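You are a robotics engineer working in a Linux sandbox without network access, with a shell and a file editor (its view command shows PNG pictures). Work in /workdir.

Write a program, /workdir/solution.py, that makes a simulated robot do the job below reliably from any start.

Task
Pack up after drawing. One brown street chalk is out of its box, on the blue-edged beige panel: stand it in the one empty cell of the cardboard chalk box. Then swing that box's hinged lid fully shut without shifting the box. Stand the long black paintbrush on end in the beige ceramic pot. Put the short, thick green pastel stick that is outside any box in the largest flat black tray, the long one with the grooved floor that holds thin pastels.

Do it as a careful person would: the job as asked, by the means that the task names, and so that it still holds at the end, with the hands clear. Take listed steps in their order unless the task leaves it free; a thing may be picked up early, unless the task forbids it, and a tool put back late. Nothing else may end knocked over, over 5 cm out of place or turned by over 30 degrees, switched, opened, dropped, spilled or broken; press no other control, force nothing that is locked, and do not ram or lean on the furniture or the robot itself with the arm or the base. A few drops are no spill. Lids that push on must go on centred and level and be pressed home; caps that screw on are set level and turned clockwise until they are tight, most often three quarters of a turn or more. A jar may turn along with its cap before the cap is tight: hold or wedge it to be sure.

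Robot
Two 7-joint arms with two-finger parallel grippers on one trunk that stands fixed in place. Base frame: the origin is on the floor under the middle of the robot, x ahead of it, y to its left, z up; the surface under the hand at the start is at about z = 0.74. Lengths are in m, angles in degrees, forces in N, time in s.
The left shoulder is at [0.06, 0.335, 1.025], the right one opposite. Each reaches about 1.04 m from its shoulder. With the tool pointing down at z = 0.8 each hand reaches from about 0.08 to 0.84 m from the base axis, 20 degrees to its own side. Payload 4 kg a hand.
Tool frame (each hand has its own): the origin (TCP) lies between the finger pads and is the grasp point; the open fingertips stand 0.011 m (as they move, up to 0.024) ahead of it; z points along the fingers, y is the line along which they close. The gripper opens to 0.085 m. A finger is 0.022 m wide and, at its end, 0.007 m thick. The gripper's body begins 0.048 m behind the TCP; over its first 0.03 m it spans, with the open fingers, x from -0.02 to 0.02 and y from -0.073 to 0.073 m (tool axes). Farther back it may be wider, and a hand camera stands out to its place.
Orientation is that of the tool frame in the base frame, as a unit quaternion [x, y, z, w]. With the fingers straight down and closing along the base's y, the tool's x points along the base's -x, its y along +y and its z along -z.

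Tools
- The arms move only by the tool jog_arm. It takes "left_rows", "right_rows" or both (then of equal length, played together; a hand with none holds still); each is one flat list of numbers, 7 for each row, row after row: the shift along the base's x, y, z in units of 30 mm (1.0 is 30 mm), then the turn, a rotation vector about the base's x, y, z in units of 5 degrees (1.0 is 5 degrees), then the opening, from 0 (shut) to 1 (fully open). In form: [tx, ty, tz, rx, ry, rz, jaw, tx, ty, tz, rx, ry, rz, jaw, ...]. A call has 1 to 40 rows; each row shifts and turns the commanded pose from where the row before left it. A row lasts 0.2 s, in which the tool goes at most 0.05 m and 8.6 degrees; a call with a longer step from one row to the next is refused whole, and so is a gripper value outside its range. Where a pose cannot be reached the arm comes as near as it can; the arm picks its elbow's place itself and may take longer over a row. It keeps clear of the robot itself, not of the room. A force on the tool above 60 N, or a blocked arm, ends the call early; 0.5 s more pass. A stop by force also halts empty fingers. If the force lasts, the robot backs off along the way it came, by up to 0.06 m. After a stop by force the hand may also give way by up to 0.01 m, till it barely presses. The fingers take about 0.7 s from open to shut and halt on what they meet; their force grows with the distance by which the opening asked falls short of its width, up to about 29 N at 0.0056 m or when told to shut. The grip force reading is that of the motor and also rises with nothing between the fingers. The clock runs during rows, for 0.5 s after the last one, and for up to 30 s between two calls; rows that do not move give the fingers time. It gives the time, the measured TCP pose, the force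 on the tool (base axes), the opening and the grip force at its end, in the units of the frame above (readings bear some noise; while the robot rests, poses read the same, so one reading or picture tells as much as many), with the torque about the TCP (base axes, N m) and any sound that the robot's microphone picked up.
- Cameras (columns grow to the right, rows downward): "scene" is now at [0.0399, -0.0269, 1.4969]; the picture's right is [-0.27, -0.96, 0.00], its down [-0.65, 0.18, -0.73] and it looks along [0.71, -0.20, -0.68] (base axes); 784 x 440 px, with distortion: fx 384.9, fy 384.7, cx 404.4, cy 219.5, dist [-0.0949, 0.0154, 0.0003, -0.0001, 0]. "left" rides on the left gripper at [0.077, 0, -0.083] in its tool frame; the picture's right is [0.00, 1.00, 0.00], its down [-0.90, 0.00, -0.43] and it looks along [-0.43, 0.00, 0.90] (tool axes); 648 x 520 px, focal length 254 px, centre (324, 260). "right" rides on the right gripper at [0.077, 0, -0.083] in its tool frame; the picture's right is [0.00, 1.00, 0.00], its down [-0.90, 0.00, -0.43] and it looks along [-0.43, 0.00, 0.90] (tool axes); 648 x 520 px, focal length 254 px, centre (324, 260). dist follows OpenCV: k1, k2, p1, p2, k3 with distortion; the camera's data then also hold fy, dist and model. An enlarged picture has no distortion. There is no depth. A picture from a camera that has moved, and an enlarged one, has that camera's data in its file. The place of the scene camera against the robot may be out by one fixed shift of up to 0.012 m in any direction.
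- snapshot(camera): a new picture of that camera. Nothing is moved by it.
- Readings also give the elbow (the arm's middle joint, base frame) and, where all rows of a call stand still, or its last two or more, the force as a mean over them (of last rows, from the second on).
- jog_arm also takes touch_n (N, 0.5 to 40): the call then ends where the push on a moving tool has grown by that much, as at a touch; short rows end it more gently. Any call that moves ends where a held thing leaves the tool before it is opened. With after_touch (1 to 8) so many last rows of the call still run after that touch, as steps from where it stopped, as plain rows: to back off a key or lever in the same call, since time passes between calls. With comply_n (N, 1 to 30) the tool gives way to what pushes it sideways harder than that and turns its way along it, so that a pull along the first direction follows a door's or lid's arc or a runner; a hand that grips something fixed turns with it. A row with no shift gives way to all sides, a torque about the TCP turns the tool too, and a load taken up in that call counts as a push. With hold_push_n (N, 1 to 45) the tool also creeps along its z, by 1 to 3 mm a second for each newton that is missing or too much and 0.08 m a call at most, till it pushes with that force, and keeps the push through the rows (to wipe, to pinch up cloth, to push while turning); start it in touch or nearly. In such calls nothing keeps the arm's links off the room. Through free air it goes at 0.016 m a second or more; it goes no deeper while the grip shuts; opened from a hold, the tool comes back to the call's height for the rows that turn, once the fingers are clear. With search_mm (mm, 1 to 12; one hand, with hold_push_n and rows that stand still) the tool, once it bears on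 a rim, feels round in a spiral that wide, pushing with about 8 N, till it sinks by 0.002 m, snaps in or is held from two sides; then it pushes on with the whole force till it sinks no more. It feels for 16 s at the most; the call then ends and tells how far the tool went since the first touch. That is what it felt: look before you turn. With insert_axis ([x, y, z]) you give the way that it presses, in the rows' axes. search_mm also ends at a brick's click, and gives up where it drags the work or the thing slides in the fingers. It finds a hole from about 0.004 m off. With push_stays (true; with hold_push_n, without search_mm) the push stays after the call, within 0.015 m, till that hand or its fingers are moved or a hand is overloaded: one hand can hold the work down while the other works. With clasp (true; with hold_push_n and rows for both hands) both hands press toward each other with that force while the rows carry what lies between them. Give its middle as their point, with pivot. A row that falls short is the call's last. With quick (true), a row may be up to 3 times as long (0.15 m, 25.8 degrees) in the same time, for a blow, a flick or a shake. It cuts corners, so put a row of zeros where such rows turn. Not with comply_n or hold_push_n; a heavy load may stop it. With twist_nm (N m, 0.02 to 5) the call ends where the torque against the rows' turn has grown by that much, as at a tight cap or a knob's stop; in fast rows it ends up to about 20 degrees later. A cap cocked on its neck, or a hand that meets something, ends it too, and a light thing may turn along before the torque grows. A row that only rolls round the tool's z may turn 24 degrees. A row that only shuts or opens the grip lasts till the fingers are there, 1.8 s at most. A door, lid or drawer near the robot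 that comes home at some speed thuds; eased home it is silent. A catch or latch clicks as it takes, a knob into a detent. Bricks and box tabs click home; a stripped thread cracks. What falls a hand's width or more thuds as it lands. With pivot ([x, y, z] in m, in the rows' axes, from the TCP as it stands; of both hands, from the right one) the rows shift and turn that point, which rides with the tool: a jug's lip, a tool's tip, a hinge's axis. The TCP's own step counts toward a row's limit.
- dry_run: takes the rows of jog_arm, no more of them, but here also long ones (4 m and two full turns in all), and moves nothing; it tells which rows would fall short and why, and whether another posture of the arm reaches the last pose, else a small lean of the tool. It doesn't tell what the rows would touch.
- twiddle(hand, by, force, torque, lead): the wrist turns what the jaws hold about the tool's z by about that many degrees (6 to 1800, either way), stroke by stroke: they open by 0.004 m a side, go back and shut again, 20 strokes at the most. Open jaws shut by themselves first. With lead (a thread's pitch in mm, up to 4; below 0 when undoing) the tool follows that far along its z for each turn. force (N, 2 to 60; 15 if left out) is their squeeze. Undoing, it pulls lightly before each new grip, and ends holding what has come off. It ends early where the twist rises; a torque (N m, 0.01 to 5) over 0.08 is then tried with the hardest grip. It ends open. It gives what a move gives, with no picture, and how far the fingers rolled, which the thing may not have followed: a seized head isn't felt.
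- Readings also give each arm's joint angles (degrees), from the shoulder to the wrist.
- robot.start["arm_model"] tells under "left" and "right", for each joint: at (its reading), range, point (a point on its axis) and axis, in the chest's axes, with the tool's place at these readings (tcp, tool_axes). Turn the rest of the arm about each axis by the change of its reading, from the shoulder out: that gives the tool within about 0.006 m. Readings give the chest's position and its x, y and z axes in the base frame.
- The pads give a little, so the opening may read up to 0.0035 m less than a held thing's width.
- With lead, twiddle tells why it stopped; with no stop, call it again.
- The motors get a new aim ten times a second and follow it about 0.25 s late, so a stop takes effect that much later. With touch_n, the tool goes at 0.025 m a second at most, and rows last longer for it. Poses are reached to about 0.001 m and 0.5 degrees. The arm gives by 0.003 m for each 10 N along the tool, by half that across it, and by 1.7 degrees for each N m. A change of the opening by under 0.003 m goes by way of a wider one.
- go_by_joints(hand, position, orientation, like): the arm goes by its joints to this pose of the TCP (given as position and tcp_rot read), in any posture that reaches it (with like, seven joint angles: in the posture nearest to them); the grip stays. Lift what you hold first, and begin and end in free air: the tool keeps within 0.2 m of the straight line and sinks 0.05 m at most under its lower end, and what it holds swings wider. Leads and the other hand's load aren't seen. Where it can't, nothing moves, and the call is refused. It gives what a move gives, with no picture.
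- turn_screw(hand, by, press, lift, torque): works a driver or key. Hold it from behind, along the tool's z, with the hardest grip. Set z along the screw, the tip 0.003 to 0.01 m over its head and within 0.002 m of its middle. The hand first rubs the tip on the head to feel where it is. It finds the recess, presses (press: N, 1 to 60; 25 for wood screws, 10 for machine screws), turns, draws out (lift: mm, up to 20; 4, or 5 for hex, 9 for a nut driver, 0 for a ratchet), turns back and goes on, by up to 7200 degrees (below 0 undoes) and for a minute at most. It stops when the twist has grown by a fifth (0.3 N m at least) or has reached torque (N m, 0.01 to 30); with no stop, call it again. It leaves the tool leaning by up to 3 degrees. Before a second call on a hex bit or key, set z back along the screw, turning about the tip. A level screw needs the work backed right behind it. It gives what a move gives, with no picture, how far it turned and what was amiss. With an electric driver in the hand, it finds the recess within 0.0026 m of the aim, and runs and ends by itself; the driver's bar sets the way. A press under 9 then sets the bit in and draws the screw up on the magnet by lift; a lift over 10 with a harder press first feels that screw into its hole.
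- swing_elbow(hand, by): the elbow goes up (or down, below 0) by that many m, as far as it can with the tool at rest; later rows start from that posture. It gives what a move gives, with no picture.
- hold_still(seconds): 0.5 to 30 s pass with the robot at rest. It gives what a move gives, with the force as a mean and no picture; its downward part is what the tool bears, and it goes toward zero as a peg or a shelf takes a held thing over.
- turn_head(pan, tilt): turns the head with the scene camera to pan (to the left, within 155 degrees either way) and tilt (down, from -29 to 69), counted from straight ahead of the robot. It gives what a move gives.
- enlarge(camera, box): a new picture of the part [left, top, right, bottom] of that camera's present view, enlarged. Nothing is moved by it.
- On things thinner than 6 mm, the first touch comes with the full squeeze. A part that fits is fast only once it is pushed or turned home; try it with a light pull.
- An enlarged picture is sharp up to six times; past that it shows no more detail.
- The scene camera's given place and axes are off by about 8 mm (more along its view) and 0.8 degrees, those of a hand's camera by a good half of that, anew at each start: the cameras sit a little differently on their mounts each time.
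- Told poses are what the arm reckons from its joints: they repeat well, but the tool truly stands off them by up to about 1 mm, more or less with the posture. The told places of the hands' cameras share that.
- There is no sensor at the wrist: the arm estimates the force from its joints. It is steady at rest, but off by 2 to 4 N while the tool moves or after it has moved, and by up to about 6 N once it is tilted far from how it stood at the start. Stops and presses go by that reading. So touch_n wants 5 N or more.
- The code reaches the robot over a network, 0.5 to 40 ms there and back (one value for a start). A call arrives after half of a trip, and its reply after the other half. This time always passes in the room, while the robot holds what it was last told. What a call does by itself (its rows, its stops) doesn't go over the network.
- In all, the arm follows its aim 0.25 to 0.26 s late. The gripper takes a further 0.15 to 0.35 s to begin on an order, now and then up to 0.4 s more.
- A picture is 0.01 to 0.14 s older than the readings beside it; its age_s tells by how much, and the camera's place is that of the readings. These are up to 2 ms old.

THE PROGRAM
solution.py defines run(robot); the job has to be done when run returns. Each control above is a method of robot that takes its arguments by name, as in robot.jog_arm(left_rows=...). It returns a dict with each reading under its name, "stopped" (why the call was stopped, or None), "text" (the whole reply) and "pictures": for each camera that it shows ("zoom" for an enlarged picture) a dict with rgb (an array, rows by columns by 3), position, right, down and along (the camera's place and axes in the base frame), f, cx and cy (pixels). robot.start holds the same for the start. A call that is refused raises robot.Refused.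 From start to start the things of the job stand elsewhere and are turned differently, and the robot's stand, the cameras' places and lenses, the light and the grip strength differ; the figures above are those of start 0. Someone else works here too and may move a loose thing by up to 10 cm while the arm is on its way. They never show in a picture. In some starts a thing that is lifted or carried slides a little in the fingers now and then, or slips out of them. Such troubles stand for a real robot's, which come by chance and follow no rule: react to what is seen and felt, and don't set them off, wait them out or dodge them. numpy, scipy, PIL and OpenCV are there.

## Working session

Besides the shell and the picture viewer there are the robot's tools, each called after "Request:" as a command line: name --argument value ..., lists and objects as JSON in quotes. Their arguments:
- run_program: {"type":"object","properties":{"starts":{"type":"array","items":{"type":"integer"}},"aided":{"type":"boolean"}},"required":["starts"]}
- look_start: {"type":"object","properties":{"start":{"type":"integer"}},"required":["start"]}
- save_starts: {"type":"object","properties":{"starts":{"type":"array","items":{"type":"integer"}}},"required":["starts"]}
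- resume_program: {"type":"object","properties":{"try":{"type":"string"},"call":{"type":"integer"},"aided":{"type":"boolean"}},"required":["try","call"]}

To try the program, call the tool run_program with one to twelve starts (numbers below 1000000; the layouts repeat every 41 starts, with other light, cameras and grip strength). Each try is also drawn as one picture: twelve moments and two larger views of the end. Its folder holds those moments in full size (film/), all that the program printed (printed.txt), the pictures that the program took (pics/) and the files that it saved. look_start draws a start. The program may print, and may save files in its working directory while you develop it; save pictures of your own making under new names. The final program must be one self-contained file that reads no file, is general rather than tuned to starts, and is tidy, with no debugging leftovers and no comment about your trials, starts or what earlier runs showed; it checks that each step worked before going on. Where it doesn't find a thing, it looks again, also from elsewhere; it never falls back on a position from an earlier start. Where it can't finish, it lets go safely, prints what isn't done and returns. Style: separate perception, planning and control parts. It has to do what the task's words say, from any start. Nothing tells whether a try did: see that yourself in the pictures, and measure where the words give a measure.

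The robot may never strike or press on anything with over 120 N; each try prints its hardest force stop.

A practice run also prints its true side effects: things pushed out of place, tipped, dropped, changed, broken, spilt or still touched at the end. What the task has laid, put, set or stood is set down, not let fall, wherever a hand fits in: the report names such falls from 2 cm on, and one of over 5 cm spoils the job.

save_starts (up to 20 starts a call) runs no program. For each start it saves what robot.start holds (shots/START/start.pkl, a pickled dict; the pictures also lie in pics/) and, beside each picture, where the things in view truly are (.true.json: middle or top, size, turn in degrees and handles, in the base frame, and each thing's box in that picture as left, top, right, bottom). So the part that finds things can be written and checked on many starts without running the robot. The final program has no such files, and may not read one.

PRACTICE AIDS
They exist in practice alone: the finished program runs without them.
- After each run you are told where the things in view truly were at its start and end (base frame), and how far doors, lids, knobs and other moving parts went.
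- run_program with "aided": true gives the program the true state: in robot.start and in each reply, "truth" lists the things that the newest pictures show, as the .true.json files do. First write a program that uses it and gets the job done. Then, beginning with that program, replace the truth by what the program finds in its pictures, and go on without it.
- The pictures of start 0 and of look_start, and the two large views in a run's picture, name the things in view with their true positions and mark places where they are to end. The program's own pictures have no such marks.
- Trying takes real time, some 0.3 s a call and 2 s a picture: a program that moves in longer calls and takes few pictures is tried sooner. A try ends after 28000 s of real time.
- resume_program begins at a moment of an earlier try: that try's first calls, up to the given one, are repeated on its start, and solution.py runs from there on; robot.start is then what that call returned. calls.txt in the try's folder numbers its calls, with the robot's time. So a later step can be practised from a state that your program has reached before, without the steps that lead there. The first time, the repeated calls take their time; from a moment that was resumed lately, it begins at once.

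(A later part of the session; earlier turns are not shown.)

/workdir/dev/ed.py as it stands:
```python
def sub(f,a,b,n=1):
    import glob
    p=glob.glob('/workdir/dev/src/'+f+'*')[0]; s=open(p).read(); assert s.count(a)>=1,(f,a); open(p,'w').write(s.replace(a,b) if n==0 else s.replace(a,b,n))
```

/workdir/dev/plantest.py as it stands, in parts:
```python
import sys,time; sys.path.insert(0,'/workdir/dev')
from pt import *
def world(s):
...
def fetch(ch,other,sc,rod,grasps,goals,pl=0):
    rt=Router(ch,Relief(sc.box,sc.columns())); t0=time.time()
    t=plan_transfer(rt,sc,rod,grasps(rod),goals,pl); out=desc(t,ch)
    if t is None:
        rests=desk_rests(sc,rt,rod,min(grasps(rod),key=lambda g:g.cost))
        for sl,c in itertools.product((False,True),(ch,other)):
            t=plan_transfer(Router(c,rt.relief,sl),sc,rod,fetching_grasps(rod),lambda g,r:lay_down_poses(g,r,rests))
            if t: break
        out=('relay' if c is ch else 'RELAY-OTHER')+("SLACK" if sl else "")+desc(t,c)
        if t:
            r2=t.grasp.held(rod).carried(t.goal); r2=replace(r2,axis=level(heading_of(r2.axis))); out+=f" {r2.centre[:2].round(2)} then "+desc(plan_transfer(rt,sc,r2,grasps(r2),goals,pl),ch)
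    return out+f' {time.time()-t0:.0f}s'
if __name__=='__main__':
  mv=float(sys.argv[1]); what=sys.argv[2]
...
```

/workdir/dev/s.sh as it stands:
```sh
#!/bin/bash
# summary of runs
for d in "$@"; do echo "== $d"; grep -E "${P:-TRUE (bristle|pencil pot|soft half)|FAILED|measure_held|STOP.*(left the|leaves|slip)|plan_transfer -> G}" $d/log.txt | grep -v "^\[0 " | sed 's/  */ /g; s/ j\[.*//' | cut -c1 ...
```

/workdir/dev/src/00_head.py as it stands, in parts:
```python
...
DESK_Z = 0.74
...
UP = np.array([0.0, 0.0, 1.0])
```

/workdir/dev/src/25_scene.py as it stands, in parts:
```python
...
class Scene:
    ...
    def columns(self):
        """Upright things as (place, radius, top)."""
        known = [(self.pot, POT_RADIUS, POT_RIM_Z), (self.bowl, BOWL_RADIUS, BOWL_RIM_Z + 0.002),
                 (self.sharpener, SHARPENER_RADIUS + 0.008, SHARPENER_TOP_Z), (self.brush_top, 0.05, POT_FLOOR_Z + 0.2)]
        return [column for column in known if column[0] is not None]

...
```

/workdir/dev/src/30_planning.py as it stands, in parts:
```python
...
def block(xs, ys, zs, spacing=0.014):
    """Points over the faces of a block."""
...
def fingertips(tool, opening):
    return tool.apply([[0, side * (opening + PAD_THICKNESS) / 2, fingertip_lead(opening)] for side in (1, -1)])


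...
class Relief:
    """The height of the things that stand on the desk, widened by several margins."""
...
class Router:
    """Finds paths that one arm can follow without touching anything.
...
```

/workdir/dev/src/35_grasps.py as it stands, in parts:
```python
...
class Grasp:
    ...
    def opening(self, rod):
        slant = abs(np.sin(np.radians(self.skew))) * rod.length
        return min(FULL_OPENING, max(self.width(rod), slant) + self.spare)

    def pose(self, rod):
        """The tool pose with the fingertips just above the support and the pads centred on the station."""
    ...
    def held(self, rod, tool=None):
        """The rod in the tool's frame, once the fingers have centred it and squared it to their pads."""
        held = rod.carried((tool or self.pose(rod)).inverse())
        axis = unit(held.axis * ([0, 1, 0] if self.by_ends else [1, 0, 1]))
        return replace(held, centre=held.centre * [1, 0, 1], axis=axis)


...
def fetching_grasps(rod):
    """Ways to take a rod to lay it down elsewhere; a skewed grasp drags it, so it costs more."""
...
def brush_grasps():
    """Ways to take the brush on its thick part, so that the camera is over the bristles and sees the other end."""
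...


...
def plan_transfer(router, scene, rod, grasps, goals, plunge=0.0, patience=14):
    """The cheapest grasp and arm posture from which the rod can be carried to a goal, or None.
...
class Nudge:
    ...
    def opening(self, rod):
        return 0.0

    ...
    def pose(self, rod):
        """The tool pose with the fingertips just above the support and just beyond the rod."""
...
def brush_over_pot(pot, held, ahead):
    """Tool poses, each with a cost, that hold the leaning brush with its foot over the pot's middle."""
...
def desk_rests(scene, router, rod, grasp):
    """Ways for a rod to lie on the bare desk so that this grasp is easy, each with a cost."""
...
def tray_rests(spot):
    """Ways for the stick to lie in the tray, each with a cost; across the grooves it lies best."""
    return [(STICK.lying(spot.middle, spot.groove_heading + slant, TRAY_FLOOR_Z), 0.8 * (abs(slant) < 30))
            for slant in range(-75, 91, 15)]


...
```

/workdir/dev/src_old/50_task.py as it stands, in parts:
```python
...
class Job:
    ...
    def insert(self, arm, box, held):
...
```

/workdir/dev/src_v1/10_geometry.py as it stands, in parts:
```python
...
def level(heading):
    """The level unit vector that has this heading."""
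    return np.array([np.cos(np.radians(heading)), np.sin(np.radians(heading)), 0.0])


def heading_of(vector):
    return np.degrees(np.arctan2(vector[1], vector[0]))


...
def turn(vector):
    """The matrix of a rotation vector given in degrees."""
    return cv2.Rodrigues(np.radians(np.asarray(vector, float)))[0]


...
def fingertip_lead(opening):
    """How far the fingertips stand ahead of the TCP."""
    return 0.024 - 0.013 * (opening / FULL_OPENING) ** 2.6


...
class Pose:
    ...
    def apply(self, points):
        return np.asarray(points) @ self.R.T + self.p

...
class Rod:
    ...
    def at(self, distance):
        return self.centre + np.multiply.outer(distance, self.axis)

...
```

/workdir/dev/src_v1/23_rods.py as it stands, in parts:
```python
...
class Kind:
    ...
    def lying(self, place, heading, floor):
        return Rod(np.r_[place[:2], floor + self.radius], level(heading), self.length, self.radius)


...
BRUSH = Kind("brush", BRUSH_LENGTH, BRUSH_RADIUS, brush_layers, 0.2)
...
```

```bash
cd /workdir/dev; python3 - <<'E'
from ed import sub
sub('00','from dataclasses import dataclass, field, replace','from dataclasses import dataclass, replace')
sub('25','''    snags: list = field(default_factory=list)       # where the two fingertips were when something stopped them
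''','''    snags: tuple = ()               # where the two fingertips were each time something stopped them
''')
sub('50','self.scene.snags.append(fingertips(arm.pose, arm.width))','self.scene.snags += (fingertips(arm.pose, arm.width),)')
E
cat > nudgetest.py <<'E'
import sys; sys.path.insert(0,'/workdir/dev')
from plantest import *
LOW=[([.686,-.233],-135,.019,.007,.014),([.791,.033],-135,.019,.007,.014),([.659,-.037],-132,.075,.017,.007),([.835,-.040],-60,.031,.012,.011)]
def rect(P,c,yaw,hx,hy):
    l=(P-np.r_[c[:2],0])@turn(UP*yaw); return np.hypot(np.maximum(abs(l[:,0])-hx,0),np.maximum(abs(l[:,1])-hy,0))
def blocked(g,rod,sh):
    half=g.opening(rod)/2; lead=fingertip_lead(2*half); f=block((-.011,.011),(half,half+.007),(lead-.02,lead),.003); P=g.pose(rod).apply(np.vstack([f,f*[1,-1,1]]))
    return any(((rect(P,np.array(c)+sh[:2],y,a,b)==0)&(P[:,2]<DESK_Z+h-.003)).any() for c,y,a,b,h in LOW)
def gap(sc,r,sh):
    P=r.at(np.linspace(-.5,.5,45)*r.length); g={}
    g['bowl']=np.linalg.norm((P-sc.bowl)[:,:2],axis=1).min()-0.053
    g['pot']=np.linalg.norm((P-sc.pot)[:,:2],axis=1).min()-0.0365
    g['box']=rect(P,sc.box.pose.p,-135,.075,.058).min(); g['sharp']=rect(P,sc.sharpener,-135,.06,.046).min()
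    for i,(c,y,a,b,h) in enumerate(LOW): g[f'low{i}']=rect(P,np.array(c)+sh[:2],y,a,b).min()
    if min(g.values())<r.radius+.002: return None
    k=min(g,key=g.get); return k,g[k]-r.radius
def story(arm,other,sc,rod,grasps,goals,pl,sh):
    out=''; sc.snags=()
    for _ in range(12):
        rt=Router(arm,Relief(sc.box,sc.columns())); t=plan_transfer(rt,sc,rod,grasps,goals,pl); what='direct'
        if t is None:
            rests=desk_rests(sc,rt,rod,min(grasps,key=lambda g:g.cost))
            relay=partial(plan_transfer,grasps=fetching_grasps(rod),goals=partial(lay_down_poses,targets=rests))
            for sl,plan,c in itertools.product((False,True),(relay,plan_nudge),(arm,other)):
                t=plan(Router(c,rt.relief,sl),sc,rod)
                if t: break
            if t is None: return out+'NONE'
            what=('relay' if plan is relay else 'NUDGE')+('' if c is arm else '-other')+('-slack' if sl else '')
        g=t.grasp; out+=f"{what}({g.skew},{g.dip},{int(g.camera_up)},{g.station:.3f},{getattr(g,'spare',getattr(g,'side',0))})"
        if not blocked(g,rod,sh): return out
        out+='x '; sc.snags+=(fingertips(g.pose(rod),g.opening(rod)),)*2
    return out+'STUCK'
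if __name__=='__main__':
  what=sys.argv[1]; seed=int(sys.argv[2]); N=int(sys.argv[3]); tight=float(sys.argv[4]); rng=np.random.default_rng(seed); tot=0; n=0
  while n<N:
    s=int(rng.integers(41)) if n or seed else 37; L,R,sc,rods,st=world(s); r=rods[what]; sh=sc.bowl-[0.799,-0.156,0.8]; sc.box.lid_angle=0
    for _ in range(5):
        q=replace(r,centre=r.centre+rng.uniform(0.04,0.1)*level(rng.uniform(0,360)),axis=level(heading_of(r.axis)+rng.uniform(-15,15)))
        if not(n or seed): q=BRUSH.lying([.735,-.128],-126,DESK_Z)
        g=gap(sc,q,sh)
        if g is None: continue
        tot+=1
        if g[1]>tight: continue
        n+=1; ah=heading_of(sc.pot-R.shoulder); t0=time.time()
        if what=='brush': o=story(R,L,sc,q,brush_grasps(),lambda g,r:brush_over_pot(sc.pot,g.held(r),ah),0.11,sh)
        else:
            sc.brush_top=sc.pot+0.05*level(ah); o=story(R,L,sc,q,fetching_grasps(q),partial(lay_down_poses,targets=tray_rests(sc.tray_spot)),0,sh)
        print(s,(q.centre-sh)[:2].round(3),round(heading_of(q.axis)),g[0],round(g[1]*1000),o,f'{time.time()-t0:.0f}s',flush=True)
  print('of',tot)
E
(timeout 560 python3 nudgetest.py brush 0 30 0.03 > /tmp/n0.txt 2>&1 &) ; timeout 560 python3 nudgetest.py brush 1 30 0.03 > /tmp/n1.txt 2>&1; sleep 5; cat /tmp/n0.txt /tmp/n1.txt
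```

```text
37 [ 0.735 -0.128] -126 bowl 9 NUDGE(-90,80,0,0.099,-1)x relay-slack(0,80,0,0.090,0.013)x relay-slack(0,80,0,0.100,0.013)x NUDGE-slack(0,60,1,0.077,-1) 19s
37 [ 0.695 -0.137] -120 sharp 7 relay(0,80,0,0.060,0.026) 2s
34 [ 0.518 -0.181] 43 low2 11 direct(180,70,0,0.025,0.026) 0s
34 [ 0.671 -0.146] 38 sharp 17 relay(180,80,0,-0.030,0.026) 2s
34 [ 0.559 -0.222] 52 sharp 20 direct(180,76,0,0.050,0.026) 1s
34 [ 0.56  -0.223] 55 sharp 15 direct(180,70,0,0.050,0.026) 1s
9 [ 0.639 -0.121] -138 low2 19 direct(180,76,0,0.025,0.026) 1s
14 [ 0.585 -0.075] -124 low2 7 direct(180,70,0,0.025,0.026) 1s
40 [ 0.727 -0.108] -120 low0 18 NUDGE(0,60,1,-0.088,-1) 3s
28 [ 0.717 -0.131] -134 bowl 17 relay(0,90,0,0.060,0.026) 2s
1 [ 0.717 -0.062] -138 low1 7 direct(180,70,0,0.035,0.026) 1s
26 [ 0.698 -0.138] -135 sharp 5 relay(0,70,0,0.075,0.026) 2s
14 [ 0.733 -0.134] -130 bowl 6 relay(0,90,0,0.075,0.013) 2s
14 [ 0.705 -0.029] -131 low2 5 direct(180,70,0,0.025,0.013)x direct(180,70,0,0.035,0.013)x direct(180,70,0,0.050,0.013)x direct(180,70,0,0.017,0.026)x relay(180,70,1,0.000,0.013)x relay(180,70,1,-0.015,0.013)x relay(180,80,1,-0.060,0.013) 10s
14 [ 0.596 -0.152] -137 low2 12 relay(0,80,1,0.000,0.026) 8s
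32 [ 0.737 -0.075] -125 low1 7 relay(180,70,1,-0.100,0.026)x relay(180,70,1,-0.090,0.013)x relay-slack(180,70,1,-0.075,0.013) 14s
7 [ 0.745 -0.031] -145 low1 10 direct(180,70,0,0.025,0.013) 1s
7 [ 0.709 -0.132] -128 sharp 18 relay(0,90,0,0.060,0.026) 2s
20 [ 0.747 -0.108] -118 low0 4 NUDGE(30,60,1,-0.099,-1)x NUDGE-other(0,60,1,-0.077,-1) 6s
20 [ 0.727 -0.109] -132 low3 6 relay(0,90,0,0.090,0.026) 2s
4 [ 0.508 -0.015] 29 box 15 direct(180,76,0,0.025,0.026) 2s
34 [ 0.664 -0.078] 48 low2 8 relay(0,80,1,-0.060,0.026) 4s
26 [ 0.762 -0.065] -122 low3 9 relay(180,70,1,-0.075,0.013)x relay(180,70,1,-0.060,0.026)x relay(180,70,1,-0.090,0.013)x relay(180,60,1,-0.100,0.013)x NUDGE(0,60,1,-0.044,-1) 10s
11 [ 0.51 -0.02] 127 low2 26 direct(180,70,0,0.025,0.026) 4s
11 [ 0.497 -0.161] 133 sharp 8 direct(180,70,0,0.025,0.026) 2s
18 [ 0.51  -0.125] 129 sharp 24 direct(180,70,0,0.025,0.026) 3s
18 [ 0.507 -0.13 ] 147 sharp 27 direct(180,70,0,0.025,0.026) 1s
18 [ 0.603 -0.139] 135 low0 2 direct(180,70,0,0.025,0.026) 3s
39 [ 0.589 -0.062] -128 low2 11 direct(180,70,0,0.025,0.026) 1s
39 [ 0.632 -0.192] -141 sharp 4 relay(0,80,0,-0.030,0.013) 3s
39 [ 0.711 -0.123] -134 sharp 25 relay(0,90,0,0.060,0.026) 2s
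30 [ 0.64  -0.146] -136 sharp 28 relay(0,90,0,0.000,0.026) 2s
17 [ 0.711 -0.145] -129 sharp 10 relay(0,80,0,0.060,0.013) 2s
17 [ 0.63 -0.12] -135 low2 11 direct(180,76,0,0.017,0.026) 1s
40 [ 0.612 -0.15 ] -138 low2 22 relay(0,80,1,0.000,0.026) 5s
37 [ 0.606 -0.134] -142 low2 8 relay(0,80,1,0.000,0.026) 4s
37 [ 0.669 -0.147] -139 sharp 12 relay(0,80,0,0.030,0.026) 2s
37 [ 0.629 -0.111] -133 low2 4 direct(180,70,0,0.017,0.026) 2s
7 [ 0.709 -0.072] -136 low1 6 direct(180,60,0,0.025,0.026) 2s
7 [ 0.642 -0.126] -139 low2 24 direct(180,70,0,0.017,0.026) 1s
33 [ 0.479 -0.183] -11 sharp 23 relay(0,70,0,-0.030,0.026) 3s
33 [ 0.568 -0.115] -14 low2 17 direct(180,76,0,0.025,0.026) 1s
33 [ 0.459 -0.095] -2 low2 26 direct(180,70,0,0.025,0.026) 1s
33 [ 0.467 -0.037] -15 low2 21 direct(180,70,0,0.025,0.026) 1s
6 [ 0.736 -0.062] -128 low1 2 relay(180,70,1,-0.090,0.026)x relay(180,70,0,-0.075,0.026) 4s
6 [ 0.754 -0.084] -123 low3 5 relay(180,60,1,-0.090,0.026)x relay(180,60,1,-0.100,0.013)x NUDGE(0,60,1,-0.055,-1) 6s
6 [ 0.722 -0.109] -128 low3 14 relay(0,80,0,0.100,0.026) 2s
4 [ 0.54  -0.045] 37 box 10 direct(180,76,0,0.025,0.026) 2s
of 42
```

```bash
cd /workdir/dev; ls src; wc -l src/*.py; cat build.py; cat spy.py; cat res_brush.py; cat res_once.py
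```

```text
00_head.py
10_geometry.py
20_views.py
21_outlines.py
22_box.py
23_rods.py
24_desk.py
25_scene.py
30_planning.py
35_grasps.py
40_control.py
45_eyes.py
50_task.py
    48 src/00_head.py
   210 src/10_geometry.py
   114 src/20_views.py
   181 src/21_outlines.py
   117 src/22_box.py
   160 src/23_rods.py
   127 src/24_desk.py
    35 src/25_scene.py
   274 src/30_planning.py
   295 src/35_grasps.py
   264 src/40_control.py
   182 src/45_eyes.py
   277 src/50_task.py
  2284 total
import glob,sys,re
def build(extra=()):
    s=''.join(open(f).read() for f in sorted(glob.glob('/workdir/dev/src/*.py')))
    s=re.sub(r'\n+(# =+\n# [^\n]*\n# =+\n)',r'\n\n\n\1',s)
    s=re.sub(r'(# =+\n)\n+(?=def |class |@)',r'\1\n\n',s)
    s=s.replace('tones of a picture.\n\ndef','tones of a picture.\n\n\ndef')
    return s+''.join(open(f).read() for f in extra)
if __name__=='__main__':
    open('/workdir/solution.py','w').write(build(sys.argv[1:]).rstrip('\n')+'\n')
else:
    exec(compile(build(),'sol','exec'),globals())


# ---- development logging ----
import pickle, time, functools, traceback
np.set_printoptions(suppress=True, precision=4, linewidth=220)
class Spy:
    def __init__(s, robot):
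        s._r=robot; s.n=0; s.calls=0; s.T={}; s.now={}; s.sh=None; s.tag='start'; s.state=robot.start; s.f=open('log.txt','w'); s.depth=0; s.last={}
        s.note(robot.start,'all')
    def __getattr__(s,name):
        f=getattr(s._r,name)
        if name in('start','Refused'): return f
        def g(**kw):
            s.calls+=1; r=f(**kw)
            if name in('snapshot','enlarge'): s.note(r,kw['camera'])
            else:
                s.state=r
                if r['stopped']: s.log('STOP',r['stopped'][:110])
                if 'thud' in r['text'] or 'click' in r['text']: s.log('SOUND',[l for l in r['text'].split('\n') if 'thud' in l or 'click' in l])
            return r
        return g
    def log(s,*a): print(f"[{s.state['t']:.0f} c{s.calls} p{s.n}]",' '*s.depth,*a,file=s.f,flush=True)
    def note(s,r,cam):
        T=r.get('truth',[]); now={}
        for t in T:
            if s.sh is None and t['name']=='chalk box lid': s.sh=(np.array(t['pivot'])-[0.691,0.0865,0.816])*[1,1,0]
        for t in T:
            n=t['name']; c=np.array(t.get('centre',t.get('top'))); sh=np.zeros(3) if s.sh is None else s.sh
            if n=='street chalk' and t['tilt']>80 and c[2]<0.783 and np.linalg.norm((c-sh)[:2]-[0.641,0.178])>0.012 and np.linalg.norm((c-sh)[:2]-[0.65,0.127])<0.09: continue
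            if n=='soft half stick' and min(np.linalg.norm((c-sh)[:2]-q) for q in([0.686,-0.233],[0.791,0.033]))<0.012: continue
            now.setdefault(n,t)
        s.T.update(now); s.now=now
        for n,t in now.items():
            v=(t.get('centre',t.get('top')),t.get('yaw'),t.get('tilt'),t.get('now'))
            if v!=s.last.get(n):
                s.last[n]=v; extra=''
                for side in('left','right'):
                    P=Pose(np.array(s.state[side+'_position']),Rotation.from_quat(s.state[side+'_tcp_rot']).as_matrix())
                    if np.linalg.norm(P.p-v[0])<0.08: extra=f"tool{(P.inverse().apply(v[0])*1000).round(1)} dip{angle_between(P.R[:,2],UP)-90:.1f} w{s.state[side+'_width']}"
                s.log('TRUE',n,*[x for x in v if x is not None],extra)
        for k,p in r['pictures'].items():
            p=dict(p); p['png']=cv2.imencode('.png',p.pop('rgb')[...,::-1],[cv2.IMWRITE_PNG_COMPRESSION,1])[1]
            name=f"{s.n:02d}_{s.tag}_{cam if cam!='all' else k}{'Z' if k=='zoom' else ''}"; s.n+=1
            c=CAMS.get(cam)
            pickle.dump(dict(pic=p,now=now,T=dict(s.T),sh=s.sh,fix=c and (c.fix.p,c.fix.R),desk=c and c.desk,state={k:v for k,v in s.state.items() if k not in('pictures','truth','text')}),open(name+'.pkl','wb'))
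CAMS={}
def brief(x):
    if isinstance(x,Rod) and x.length>0.2 and abs(x.centre[2])<0.2: return f"Held({x.centre} pitch{np.degrees(np.arcsin(-x.axis[2])):.1f} yaw{np.degrees(x.axis[1]):.1f})"
    if isinstance(x,Rod): return f"Rod({x.centre} h{heading_of(x.axis):.1f} t{x.tilt:.1f})"
    if isinstance(x,Box): return f"Box({x.pose.p[:2]} h{heading_of(x.back):.2f} lid{x.lid_angle} {x.empty_cell})"
    if isinstance(x,Transfer): g=x.grasp; return f"Grasp({g.skew},{g.dip},{g.camera_up},{g.station:.3f}) j{x.entry_joints.round()} goal{x.goal.p}"
    if isinstance(x,View): return 'V'
    if isinstance(x,Pose): return f"P{x.p}"
    if isinstance(x,Arm): return x.side
    if isinstance(x,(tuple,list)): return '('+', '.join(map(brief,x[:6]))+')'
    if isinstance(x,(float,np.floating)): return f"{x:.3f}"
    return str(x)
def run(robot):
    spy=Spy(robot); G=globals()
    def wrap(f,name,tag):
        def g(*a,**k):
            old=spy.tag
            if tag: spy.tag=name
            spy.depth+=1; t0=time.process_time()
            try: r=f(*a,**k)
            except Failed as e: spy.log(name,'FAILED',e); raise
            finally: spy.depth-=1; spy.tag=old
            dt=time.process_time()-t0
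            spy.log(name,'->',brief(r),f'cpu{dt:.0f}' if dt>3 else ''); return r
        return g
    for n in 'seek_box seek_pot pot_near seek_rod seek_tray_spot'.split(): G[n]=wrap(G[n],n,True)
    for n in 'fit_box fit_chalk fit_camera_to_fingers measure_lying measure_lid empty_cells black_in_pot measure_held_brush plan_transfer find_tray_spot'.split(): G[n]=wrap(G[n],n,False)
    for c,ns in((Eyes,'survey calibrate inspect_box chalk_at_box box_is_full lid_is_shut measure_pot brush_at_pot brush_is_in_pot stick_is_in_tray'),(Job,'look_at_rod straddle insert_chalk stand_chalk shut_lid stand_brush put_stick'),(Mover,'pick_up lower set_down')):
        for n in ns.split(): setattr(c,n,wrap(getattr(c,n),n,True))
    follow=Arm.follow
    def fol(self,poses,touch=None):
        poses=list(poses); r=follow(self,poses,touch)
        if touch: spy.log('guarded',r,'miss',((self.pose.p-poses[-1].p)*1000).round(1),'at',self.pose.p,'w',self.width)
        return r
    Arm.follow=fol
    job=Job(spy); CAMS.update({c.name:c for c in(job.eyes.head,*job.eyes.hands.values())})
    try: job.run()
    except Exception: traceback.print_exc(); print(traceback.format_exc()[-1200:])
    spy.log('END',{k:v for k,v in vars(job.scene).items() if k not in('clutter','box')})
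    print('robot time',spy.state['t'],'calls',spy.calls,'pictures',spy.n)

_run=run
def run(robot):
    robot.hold_still(seconds=0.5)
    rs=[robot.snapshot(camera=c) for c in('scene','left','right')]
    robot.start['pictures']={k:v for r in rs for k,v in r['pictures'].items()}
    def part(self):
        self.scene.box=Box(Pose(np.array([0.6505,0.1275,0])+SH,turn(UP*-135)),0,(1,0))
        self.attempt("look round", self.look_round)
        self.achieve("stand the brush in the pot", self.stand_brush, self.eyes.brush_is_in_pot)
    Job.run=part
    _run(robot)
SH=np.zeros(3)

ATTEMPTS=1
```

```bash
cd /workdir/dev/src; cat 00_head.py 25_scene.py 35_grasps.py
```

```text
"""Pack up after drawing: chalk into its box, lid shut, brush into the pot, green pastel into the tray.

The parts of this file, in order: measures, geometry, perception (pictures to places), planning
(places to arm paths), control (paths to robot calls) and the task's steps.
Lengths are in metres and angles in degrees; places are in the robot's base frame.
"""
import itertools
from dataclasses import dataclass, replace
from functools import partial

import cv2
import numpy as np
from scipy import ndimage
from scipy.spatial.transform import Rotation

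# ======================================================================================
# Measures of the things and of the hand
# ======================================================================================

DESK_Z = 0.74
PANEL_Z = 0.749
WORK_AREA = (0.25, 1.25, -0.75, 0.60)       # x from, x to, y from, y to

CHALK_LENGTH, CHALK_RADIUS, CHALK_BEVEL = 0.0707, 0.0125, 0.0008
STICK_LENGTH, STICK_RADIUS = 0.038, 0.007
BRUSH_LENGTH, BRUSH_RADIUS = 0.22, 0.006
BRUSH_FOOT = -0.106     # where its handle is seen to end, from its middle
BRUSH_BELLY = 0.025     # where it is thickest

BOX_WIDTH, BOX_DEPTH, BOX_WALL = 0.15, 0.116, 0.002
BOX_COLUMNS, BOX_ROWS = 5, 4
CELL_PITCH, DIVIDER_THICKNESS = (0.0293, 0.0282), 0.0013
BOX_FLOOR_Z, DIVIDER_Z, CHALK_TOP_Z, BOX_RIM_Z = 0.743, 0.8029, 0.8132, 0.815
HINGE_Z, LID_LENGTH = 0.816, 0.119

POT_RADIUS, POT_BORE = 0.0365, 0.032
POT_FLOOR_Z, POT_RIM_Z = 0.745, 0.835

BOWL_RADIUS, BOWL_RIM_Z = 0.076, 0.80
SHARPENER_RADIUS, SHARPENER_TOP_Z = 0.062, 0.862
TRAY_FLOOR_Z = 0.752

FULL_OPENING = 0.085
PAD_HALF_WIDTH, PAD_THICKNESS = 0.011, 0.007
PALM_EDGE = np.array([0.02, 0.0, -0.055])      # hides from the hand's camera what lies beyond it

UP = np.array([0.0, 0.0, 1.0])

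@dataclass
class Scene:
    """What has been seen of the desk so far."""
    clutter: np.ndarray = None      # the cells of the desk grid that aren't seen to be bare
    box: Box = None
    pot: np.ndarray = None
    bowl: np.ndarray = None
    sharpener: np.ndarray = None
    tray_spot: TraySpot = None
    brush_top: np.ndarray = None    # the middle of what stands out of the pot
    snags: tuple = ()               # where the two fingertips were each time something stopped them

    def columns(self):
        """Upright things as (place, radius, top)."""
        known = [(self.pot, POT_RADIUS, POT_RIM_Z), (self.bowl, BOWL_RADIUS, BOWL_RIM_Z + 0.002),
                 (self.sharpener, SHARPENER_RADIUS + 0.008, SHARPENER_TOP_Z), (self.brush_top, 0.05, POT_FLOOR_Z + 0.2)]
        return [column for column in known if column[0] is not None]

    def spots_to_shun(self):
        """Where a thing that slips from the fingers would be lost, as (place, radius)."""
        return [] if self.bowl is None else [(self.bowl, BOWL_RADIUS + 0.004)]

    def clutter_under(self, points, rod):
        """The share of the points that stand over something other than the bare desk and the rod on it."""
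        if not len(points) or rod.foot_z > DESK_Z + 0.004:
            return 0.0
        along = np.clip((points - rod.centre) @ rod.axis, -rod.length / 2, rod.length / 2)
        apart = np.linalg.norm((points - rod.at(along))[:, :2], axis=1) > rod.radius + 0.012
        return float((self.clutter[DESK_GRID.index(points)] & apart).mean())

    def snagged(self, tips):
        """Whether the fingertips have been stopped more than once on their way down to about these places."""
        gaps = (np.linalg.norm((tips[:, None] - snag)[..., :2], axis=-1).min(1).max() for snag in self.snags)
        return sum(gap < 0.01 for gap in gaps) > 1


# ======================================================================================
# Planning: grasps and set-downs
# ======================================================================================

TIP_GAP = 0.0018        # the fingertips stay this far above what a rod lies on
THIN_RADIUS = 0.01      # a thinner rod needs all the depth of grip that it can get
THIN_TIP_GAP = 0.0001


@dataclass
class Grasp:
    """A way to take a lying rod. The tool's heading is the rod's heading plus `skew`."""
    skew: float
    dip: float
    camera_up: bool
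    station: float = 0.0    # where along the rod the middle of the pads bears
    cost: float = 0.0
    spare: float = 0.026    # how much wider than the rod the fingers open

    @property
    def by_ends(self):
        return abs(wrapped(self.skew, 180)) > 55

    def width(self, rod):
        return rod.length if self.by_ends else 2 * rod.radius

    def opening(self, rod):
        slant = abs(np.sin(np.radians(self.skew))) * rod.length
        return min(FULL_OPENING, max(self.width(rod), slant) + self.spare)

    def pose(self, rod):
        """The tool pose with the fingertips just above the support and the pads centred on the station."""
        sin, cos = np.sin(np.radians(self.dip)), np.cos(np.radians(self.dip))
        lead = fingertip_lead(self.width(rod))
        corner_ahead, corner_below = lead * cos - PAD_HALF_WIDTH * sin, lead * sin + PAD_HALF_WIDTH * cos
        depth = rod.radius - (TIP_GAP if rod.radius > THIN_RADIUS else THIN_TIP_GAP)
        ahead = min(depth * sin / max(cos, 1e-6), 2 * PAD_HALF_WIDTH * sin)
        chord_middle = corner_ahead + (ahead - depth * cos / sin) / 2
        heading = heading_of(rod.axis) + self.skew
        tcp = rod.at(self.station) - chord_middle * level(heading) + (corner_below - depth) * UP
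        return Pose(tcp, aim(heading, self.dip, self.camera_up))

    def held(self, rod, tool=None):
        """The rod in the tool's frame, once the fingers have centred it and squared it to their pads."""
        held = rod.carried((tool or self.pose(rod)).inverse())
        axis = unit(held.axis * ([0, 1, 0] if self.by_ends else [1, 0, 1]))
        return replace(held, centre=held.centre * [1, 0, 1], axis=axis)


CHALK_DIP = 35.0        # the hand leans this much from the chalk's line, at the desk and in the box
CHALK_STATION = 0.027   # the pads hold the chalk this far from its middle


def either_way(*angles):
    return [0, *(sign * angle for angle in angles for sign in (-1, 1))]


def also_narrow(grasps):
    """The grasps, and at a cost the same with the fingers barely open, for tight places."""
    return [*grasps, *(replace(grasp, spare=0.013, cost=grasp.cost + 0.8) for grasp in grasps)]


def fetching_grasps(rod):
    """Ways to take a rod to lay it down elsewhere; a skewed grasp drags it, so it costs more."""
    if rod.length < FULL_OPENING:
        ways = ([(side, extra, 0.0) for side in (0, 180) for extra in either_way(15, 30)]
                + [(side, extra, 0.0) for side in (90, 270) for extra in either_way(4, 8, 12, 16, 20, 26)])
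    else:
        ways = [(side, 0, station) for side in (0, 180) for station in (-0.1, *np.arange(-0.09, 0.1, 0.015), 0.1)]
    return also_narrow([Grasp(side + extra, dip, camera_up, station,
                              abs(extra) / 5 + abs(station) / 0.04 + ((dip - 70) / 40) ** 2 + side % 180 / 180)
                        for side, extra, station in ways
                        for dip in (28, 40, 50, 60, 70, 80, 90) for camera_up in (True, False)])


def standing_grasps():
    """Ways to take the chalk by one end, so that the rest of it can go down into a cell."""
    return [Grasp(0, CHALK_DIP, True, -CHALK_STATION), Grasp(180, CHALK_DIP, True, CHALK_STATION)]


def brush_grasps():
    """Ways to take the brush on its thick part, so that the camera is over the bristles and sees the other end."""
    return also_narrow([Grasp(180, dip, False, station, abs(dip - 70) / 12 + abs(station - BRUSH_BELLY) / 0.02)
                        for dip in (76, 70, 60) for station in (BRUSH_BELLY, 0.035, 0.017, 0.05)])


def load_points(held):
    return held.surface(int(held.length / 0.012) + 2, 6)


def lay_down_poses(grasp, rod, targets):
    """Tool poses, each with a cost, that lay a grasped rod as one of the (rod, cost) targets."""
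    pose, held = grasp.pose(rod), grasp.held(rod)
    heading = heading_of(pose.R @ held.axis)
    for (target, cost), flip in itertools.product(targets, (0, 180)):
        for roll in either_way(15, 30) if grasp.by_ends else (0,):
            R = turn(UP * (heading_of(target.axis) + flip - heading)) @ turn(level(heading) * roll) @ pose.R
            down = Pose(target.centre - R @ held.centre, R)
            if down.apply(hand_points(grasp.width(rod)))[:, 2].min() > target.foot_z:
                reversed_brush = flip and rod.length == BRUSH_LENGTH
                yield down, cost + abs(roll) / 100 * (1 + abs(wrapped(grasp.skew, 90)) / 3) + 3 * reversed_brush


@dataclass
class Transfer:
    """A planned pick and carry, or a planned nudge."""
    grasp: object
    entry: Pose
    entry_joints: np.ndarray
    goal: Pose


def with_room(router, scene, rod, grasps):
    """The grasps or nudges for which the hand has room at the rod, as (cost, grasp), the cheapest first."""
    options = []
    for grasp in grasps:
        pose, opening = grasp.pose(rod), grasp.opening(rod)
        body = hand_points(opening)
        if (router.fits(pose, body) and pose.apply(body)[:, 2].min() > rod.foot_z
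                and not scene.snagged(fingertips(pose, opening))):
            fingers = pose.apply(finger_points(opening))
            clutter = scene.clutter_under(fingers[fingers[:, 2] < rod.foot_z + 0.016], rod)
            options.append((grasp.cost + 2 * router.relief.crowding(pose.apply(body)) + 6 * clutter
                            + max(router.chain.reach(pose) - EASY_REACH, 0) / 0.03, grasp))
    return sorted(options, key=lambda item: item[0])


def plan_transfer(router, scene, rod, grasps, goals, plunge=0.0, patience=14):
    """The cheapest grasp and arm posture from which the rod can be carried to a goal, or None.

    goals(grasp, rod) yields (tool pose, cost). From the goal the hand has to be able to go down by `plunge`.
    """
    relief, chain, best = router.relief, router.chain, None
    for cost, grasp in with_room(router, scene, rod, grasps):
        if patience == 0 or (best and best[0] < cost + 1):
            break
        pose, hand = grasp.pose(rod), hand_points(grasp.width(rod))
        loaded = np.vstack([hand, load_points(grasp.held(rod))])
        ends = sorted(((extra + relief.crowding(goal.apply(loaded)) + max(chain.reach(goal) - EASY_REACH, 0) / 0.02
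                        + pose.gap_to(goal)[1] / 200, goal)
                       for goal, extra in goals(grasp, rod) if router.fits(goal, loaded)), key=lambda item: item[0])
        lifted = router.lifted(pose, loaded) if ends else None
        if lifted is None:
            continue
        patience -= 1
        for joints, entry_joints, strain in router.ways_in(pose, hand_points(grasp.opening(rod))):
            lift = router.route(joints, pose, [lifted], hand)
            for extra, goal in ends[:3] if lift else ():
                carry = router.carry(lift[1], lifted, goal, loaded, scene.spots_to_shun())
                if carry and router.route(carry[1], goal, [goal.raised(-plunge)], hand[hand[:, 2] < -0.03]):
                    total = cost + extra + max(strain, carry[2]) / 2
                    if best is None or total < best[0]:
                        best = total, Transfer(grasp, router.entry(pose), entry_joints, goal)
                    break


NUDGE_WAY, NUDGE_GAP = 0.045, 0.001


@dataclass
class Nudge:
    """A way to rake a lying rod sideways with the shut fingertips. They point against the way it goes, plus `skew`."""
    side: int       # 1 to move it to its left, -1 to its right
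    skew: float
    dip: float
    camera_up: bool
    station: float
    cost: float

    def opening(self, rod):
        return 0.0

    def way(self, rod):
        return self.side * np.cross(UP, rod.axis)

    def pose(self, rod):
        """The tool pose with the fingertips just above the support and just beyond the rod."""
        way = self.way(rod)
        R = aim(heading_of(-way) + self.skew, self.dip, self.camera_up)
        fingers = finger_points(0.0) @ R.T
        lowest = fingers[:, 2].min()
        tips = fingers[fingers[:, 2] < lowest + 2 * rod.radius]
        tcp = rod.at(self.station - tips.mean(0) @ rod.axis) - way * ((tips @ way).max() + rod.radius + 0.003)
        return Pose(np.r_[tcp[:2], rod.foot_z + NUDGE_GAP - lowest], R)


def plan_nudge(router, scene, rod, patience=30):
    """The cheapest way to rake a rod towards the side where it has more room, or None."""
    room = np.minimum(room_in(~scene.clutter, DESK_GRID), 0.03)
    line = rod.at(np.linspace(-0.5, 0.5, 12) * rod.length)
    side = max((1, -1), key=lambda sign: room[DESK_GRID.index(line + sign * NUDGE_WAY * np.cross(UP, rod.axis))].sum())
    stations = np.linspace(-0.45, 0.45, 19) * rod.length if rod.length > FULL_OPENING else [0.0]
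    balance = BRUSH_BELLY if rod.length == BRUSH_LENGTH else 0.0
    nudges = [Nudge(side, skew, dip, camera_up, station, abs(station - balance) / 0.02 + abs(skew) / 90)
              for skew in either_way(30, 60, 90) for dip in (60, 70, 80) for camera_up in (True, False)
              for station in stations]
    body = hand_points(0.0)
    for _, nudge in with_room(router, scene, rod, nudges)[:patience]:
        pose = nudge.pose(rod)
        end = pose.moved(NUDGE_WAY * nudge.way(rod))
        for joints, entry_joints, _ in router.ways_in(pose, body):
            if router.route(joints, pose, [end, router.above(end, 0.04)], body):
                return Transfer(nudge, router.entry(pose), entry_joints, end)
    return None


def chalk_over_cell(box, held, gap, slant=0.0):
    """The tool pose that holds the chalk upright over the empty cell, its foot `gap` above the box's rim."""
    R = aim(heading_of(box.back) + slant, 90 - CHALK_DIP, False)
    down = held.towards(UP)
    R = turn(swing(R @ down.axis, -UP)) @ R
    return Pose(box.cell_point(BOX_RIM_Z + gap) - R @ down.at(held.length / 2), R)


BRUSH_LEAN = 8.0        # a brush that leans on the rim as steeply as this doesn't slide
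BRUSH_DROP = 0.11       # from where its foot waits over the pot down to the pot's floor


def brush_over_pot(pot, held, ahead):
    """Tool poses, each with a cost, that hold the leaning brush with its foot over the pot's middle."""
    for extra in either_way(15, 30):
        R = aim(ahead + extra, BRUSH_LEAN, True)
        R = turn(swing(R @ held.axis, R[:, 0])) @ R
        foot = np.r_[pot[:2], POT_FLOOR_Z + BRUSH_DROP]
        yield Pose(foot - R @ held.at(-held.length / 2), R), abs(extra) / 40


def brush_in_pot(hover, held):
    """From a pose over the pot, the tool pose that stands the brush on the floor and against the rim."""
    gap = POT_BORE - BRUSH_RADIUS - (POT_RIM_Z - POT_FLOOR_Z) * np.tan(np.radians(BRUSH_LEAN))
    return hover.moved(gap * unit(hover.R @ held.axis * [1, 1, 0]) - BRUSH_DROP * UP)


def desk_rests(scene, router, rod, grasp):
    """Ways for a rod to lie on the bare desk so that this grasp is easy, each with a cost."""
    room, body = room_in(~scene.clutter, DESK_GRID), hand_points(FULL_OPENING)
    spots = DESK_GRID.points(DESK_Z + rod.radius)[::15, ::15][room[::15, ::15] > 0.035]
    stations, crowding, rests = np.linspace(-0.5, 0.5, 9) * rod.length, router.relief.crowding, []
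    for spot in spots:
        for heading in np.arange(-60, 61, 15) + heading_of(spot - router.chain.shoulder) - grasp.skew:
            rest = replace(rod, centre=spot, axis=level(heading))
            pose, gap = grasp.pose(rest), room[DESK_GRID.index(rest.at(stations))].min()
            if gap > 0.018 and router.chain.reach(pose) < EASY_REACH - 0.02 and not crowding(pose.apply(body)):
                rests.append((rest, np.linalg.norm(spot - rod.centre) / 0.3 + max(0.05 - gap, 0) / 0.015))
    return sorted(rests, key=lambda item: item[1])[:150]


def tray_rests(spot):
    """Ways for the stick to lie in the tray, each with a cost; across the grooves it lies best."""
    return [(STICK.lying(spot.middle, spot.groove_heading + slant, TRAY_FLOOR_Z), 0.8 * (abs(slant) < 30))
            for slant in range(-75, 91, 15)]


def lid_poses(box, angles, off=0.012, radius=0.10):
    """Tool poses that put the shut fingertips `off` outside the lid at each of these angles."""
    R = aim(heading_of(box.back) + 35, 65, False)
    return [Pose(box.lid_point(0.0, radius, angle, off) - fingertip_lead(0.0) * R[:, 2], R) for angle in angles]


# ======================================================================================
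# Planning: where to look from
# ======================================================================================

def parking_pose(chain):
    """Beside the head's view of the desk."""
    side = np.sign(chain.shoulder[1])
    return Pose(np.array([0.27, 0.42 * side, 1.15]), aim(20 * side, 90, True))


def facing(chain, point, back, height, dips):
    """Poses from which the hand's camera looks down on a point that lies `back` ahead of the TCP."""
    ahead = heading_of(point - chain.shoulder)
    return [chain.drawn_in(Pose(point - back * level(ahead + extra) + height * UP, aim(ahead + extra, dip, True)))
            for extra in either_way(25) for dip in dips]


def box_viewing_poses(box):
    return [Pose(box.middle - 0.03 * box.back + 0.13 * UP, aim(heading_of(box.back) + extra, dip, False))
            for extra in (0, 20, -20) for dip in (62, 75)]


def backdrops(scene, chain):
    """The widest bare parts of the desk in easy reach, the best first."""
    distance = np.linalg.norm((DESK_GRID.points(DESK_Z) - chain.shoulder)[..., :2], axis=-1)
    score = share_around(~scene.clutter, DESK_GRID, 0.06) * (distance > 0.4) * (distance < 0.8)
    return [DESK_GRID.point(column, row, DESK_Z) for row, column in peaks(score, DESK_GRID, 0.08, 0.2)][:4]


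def lookouts(chain):
    """Points over the desk from which one hand's camera sees all that the hand can reach."""
    side = np.sign(chain.shoulder[1])
    return [np.array([x, 0.2 * side, ENTRY_Z]) for x in (0.55, 0.85)]
```

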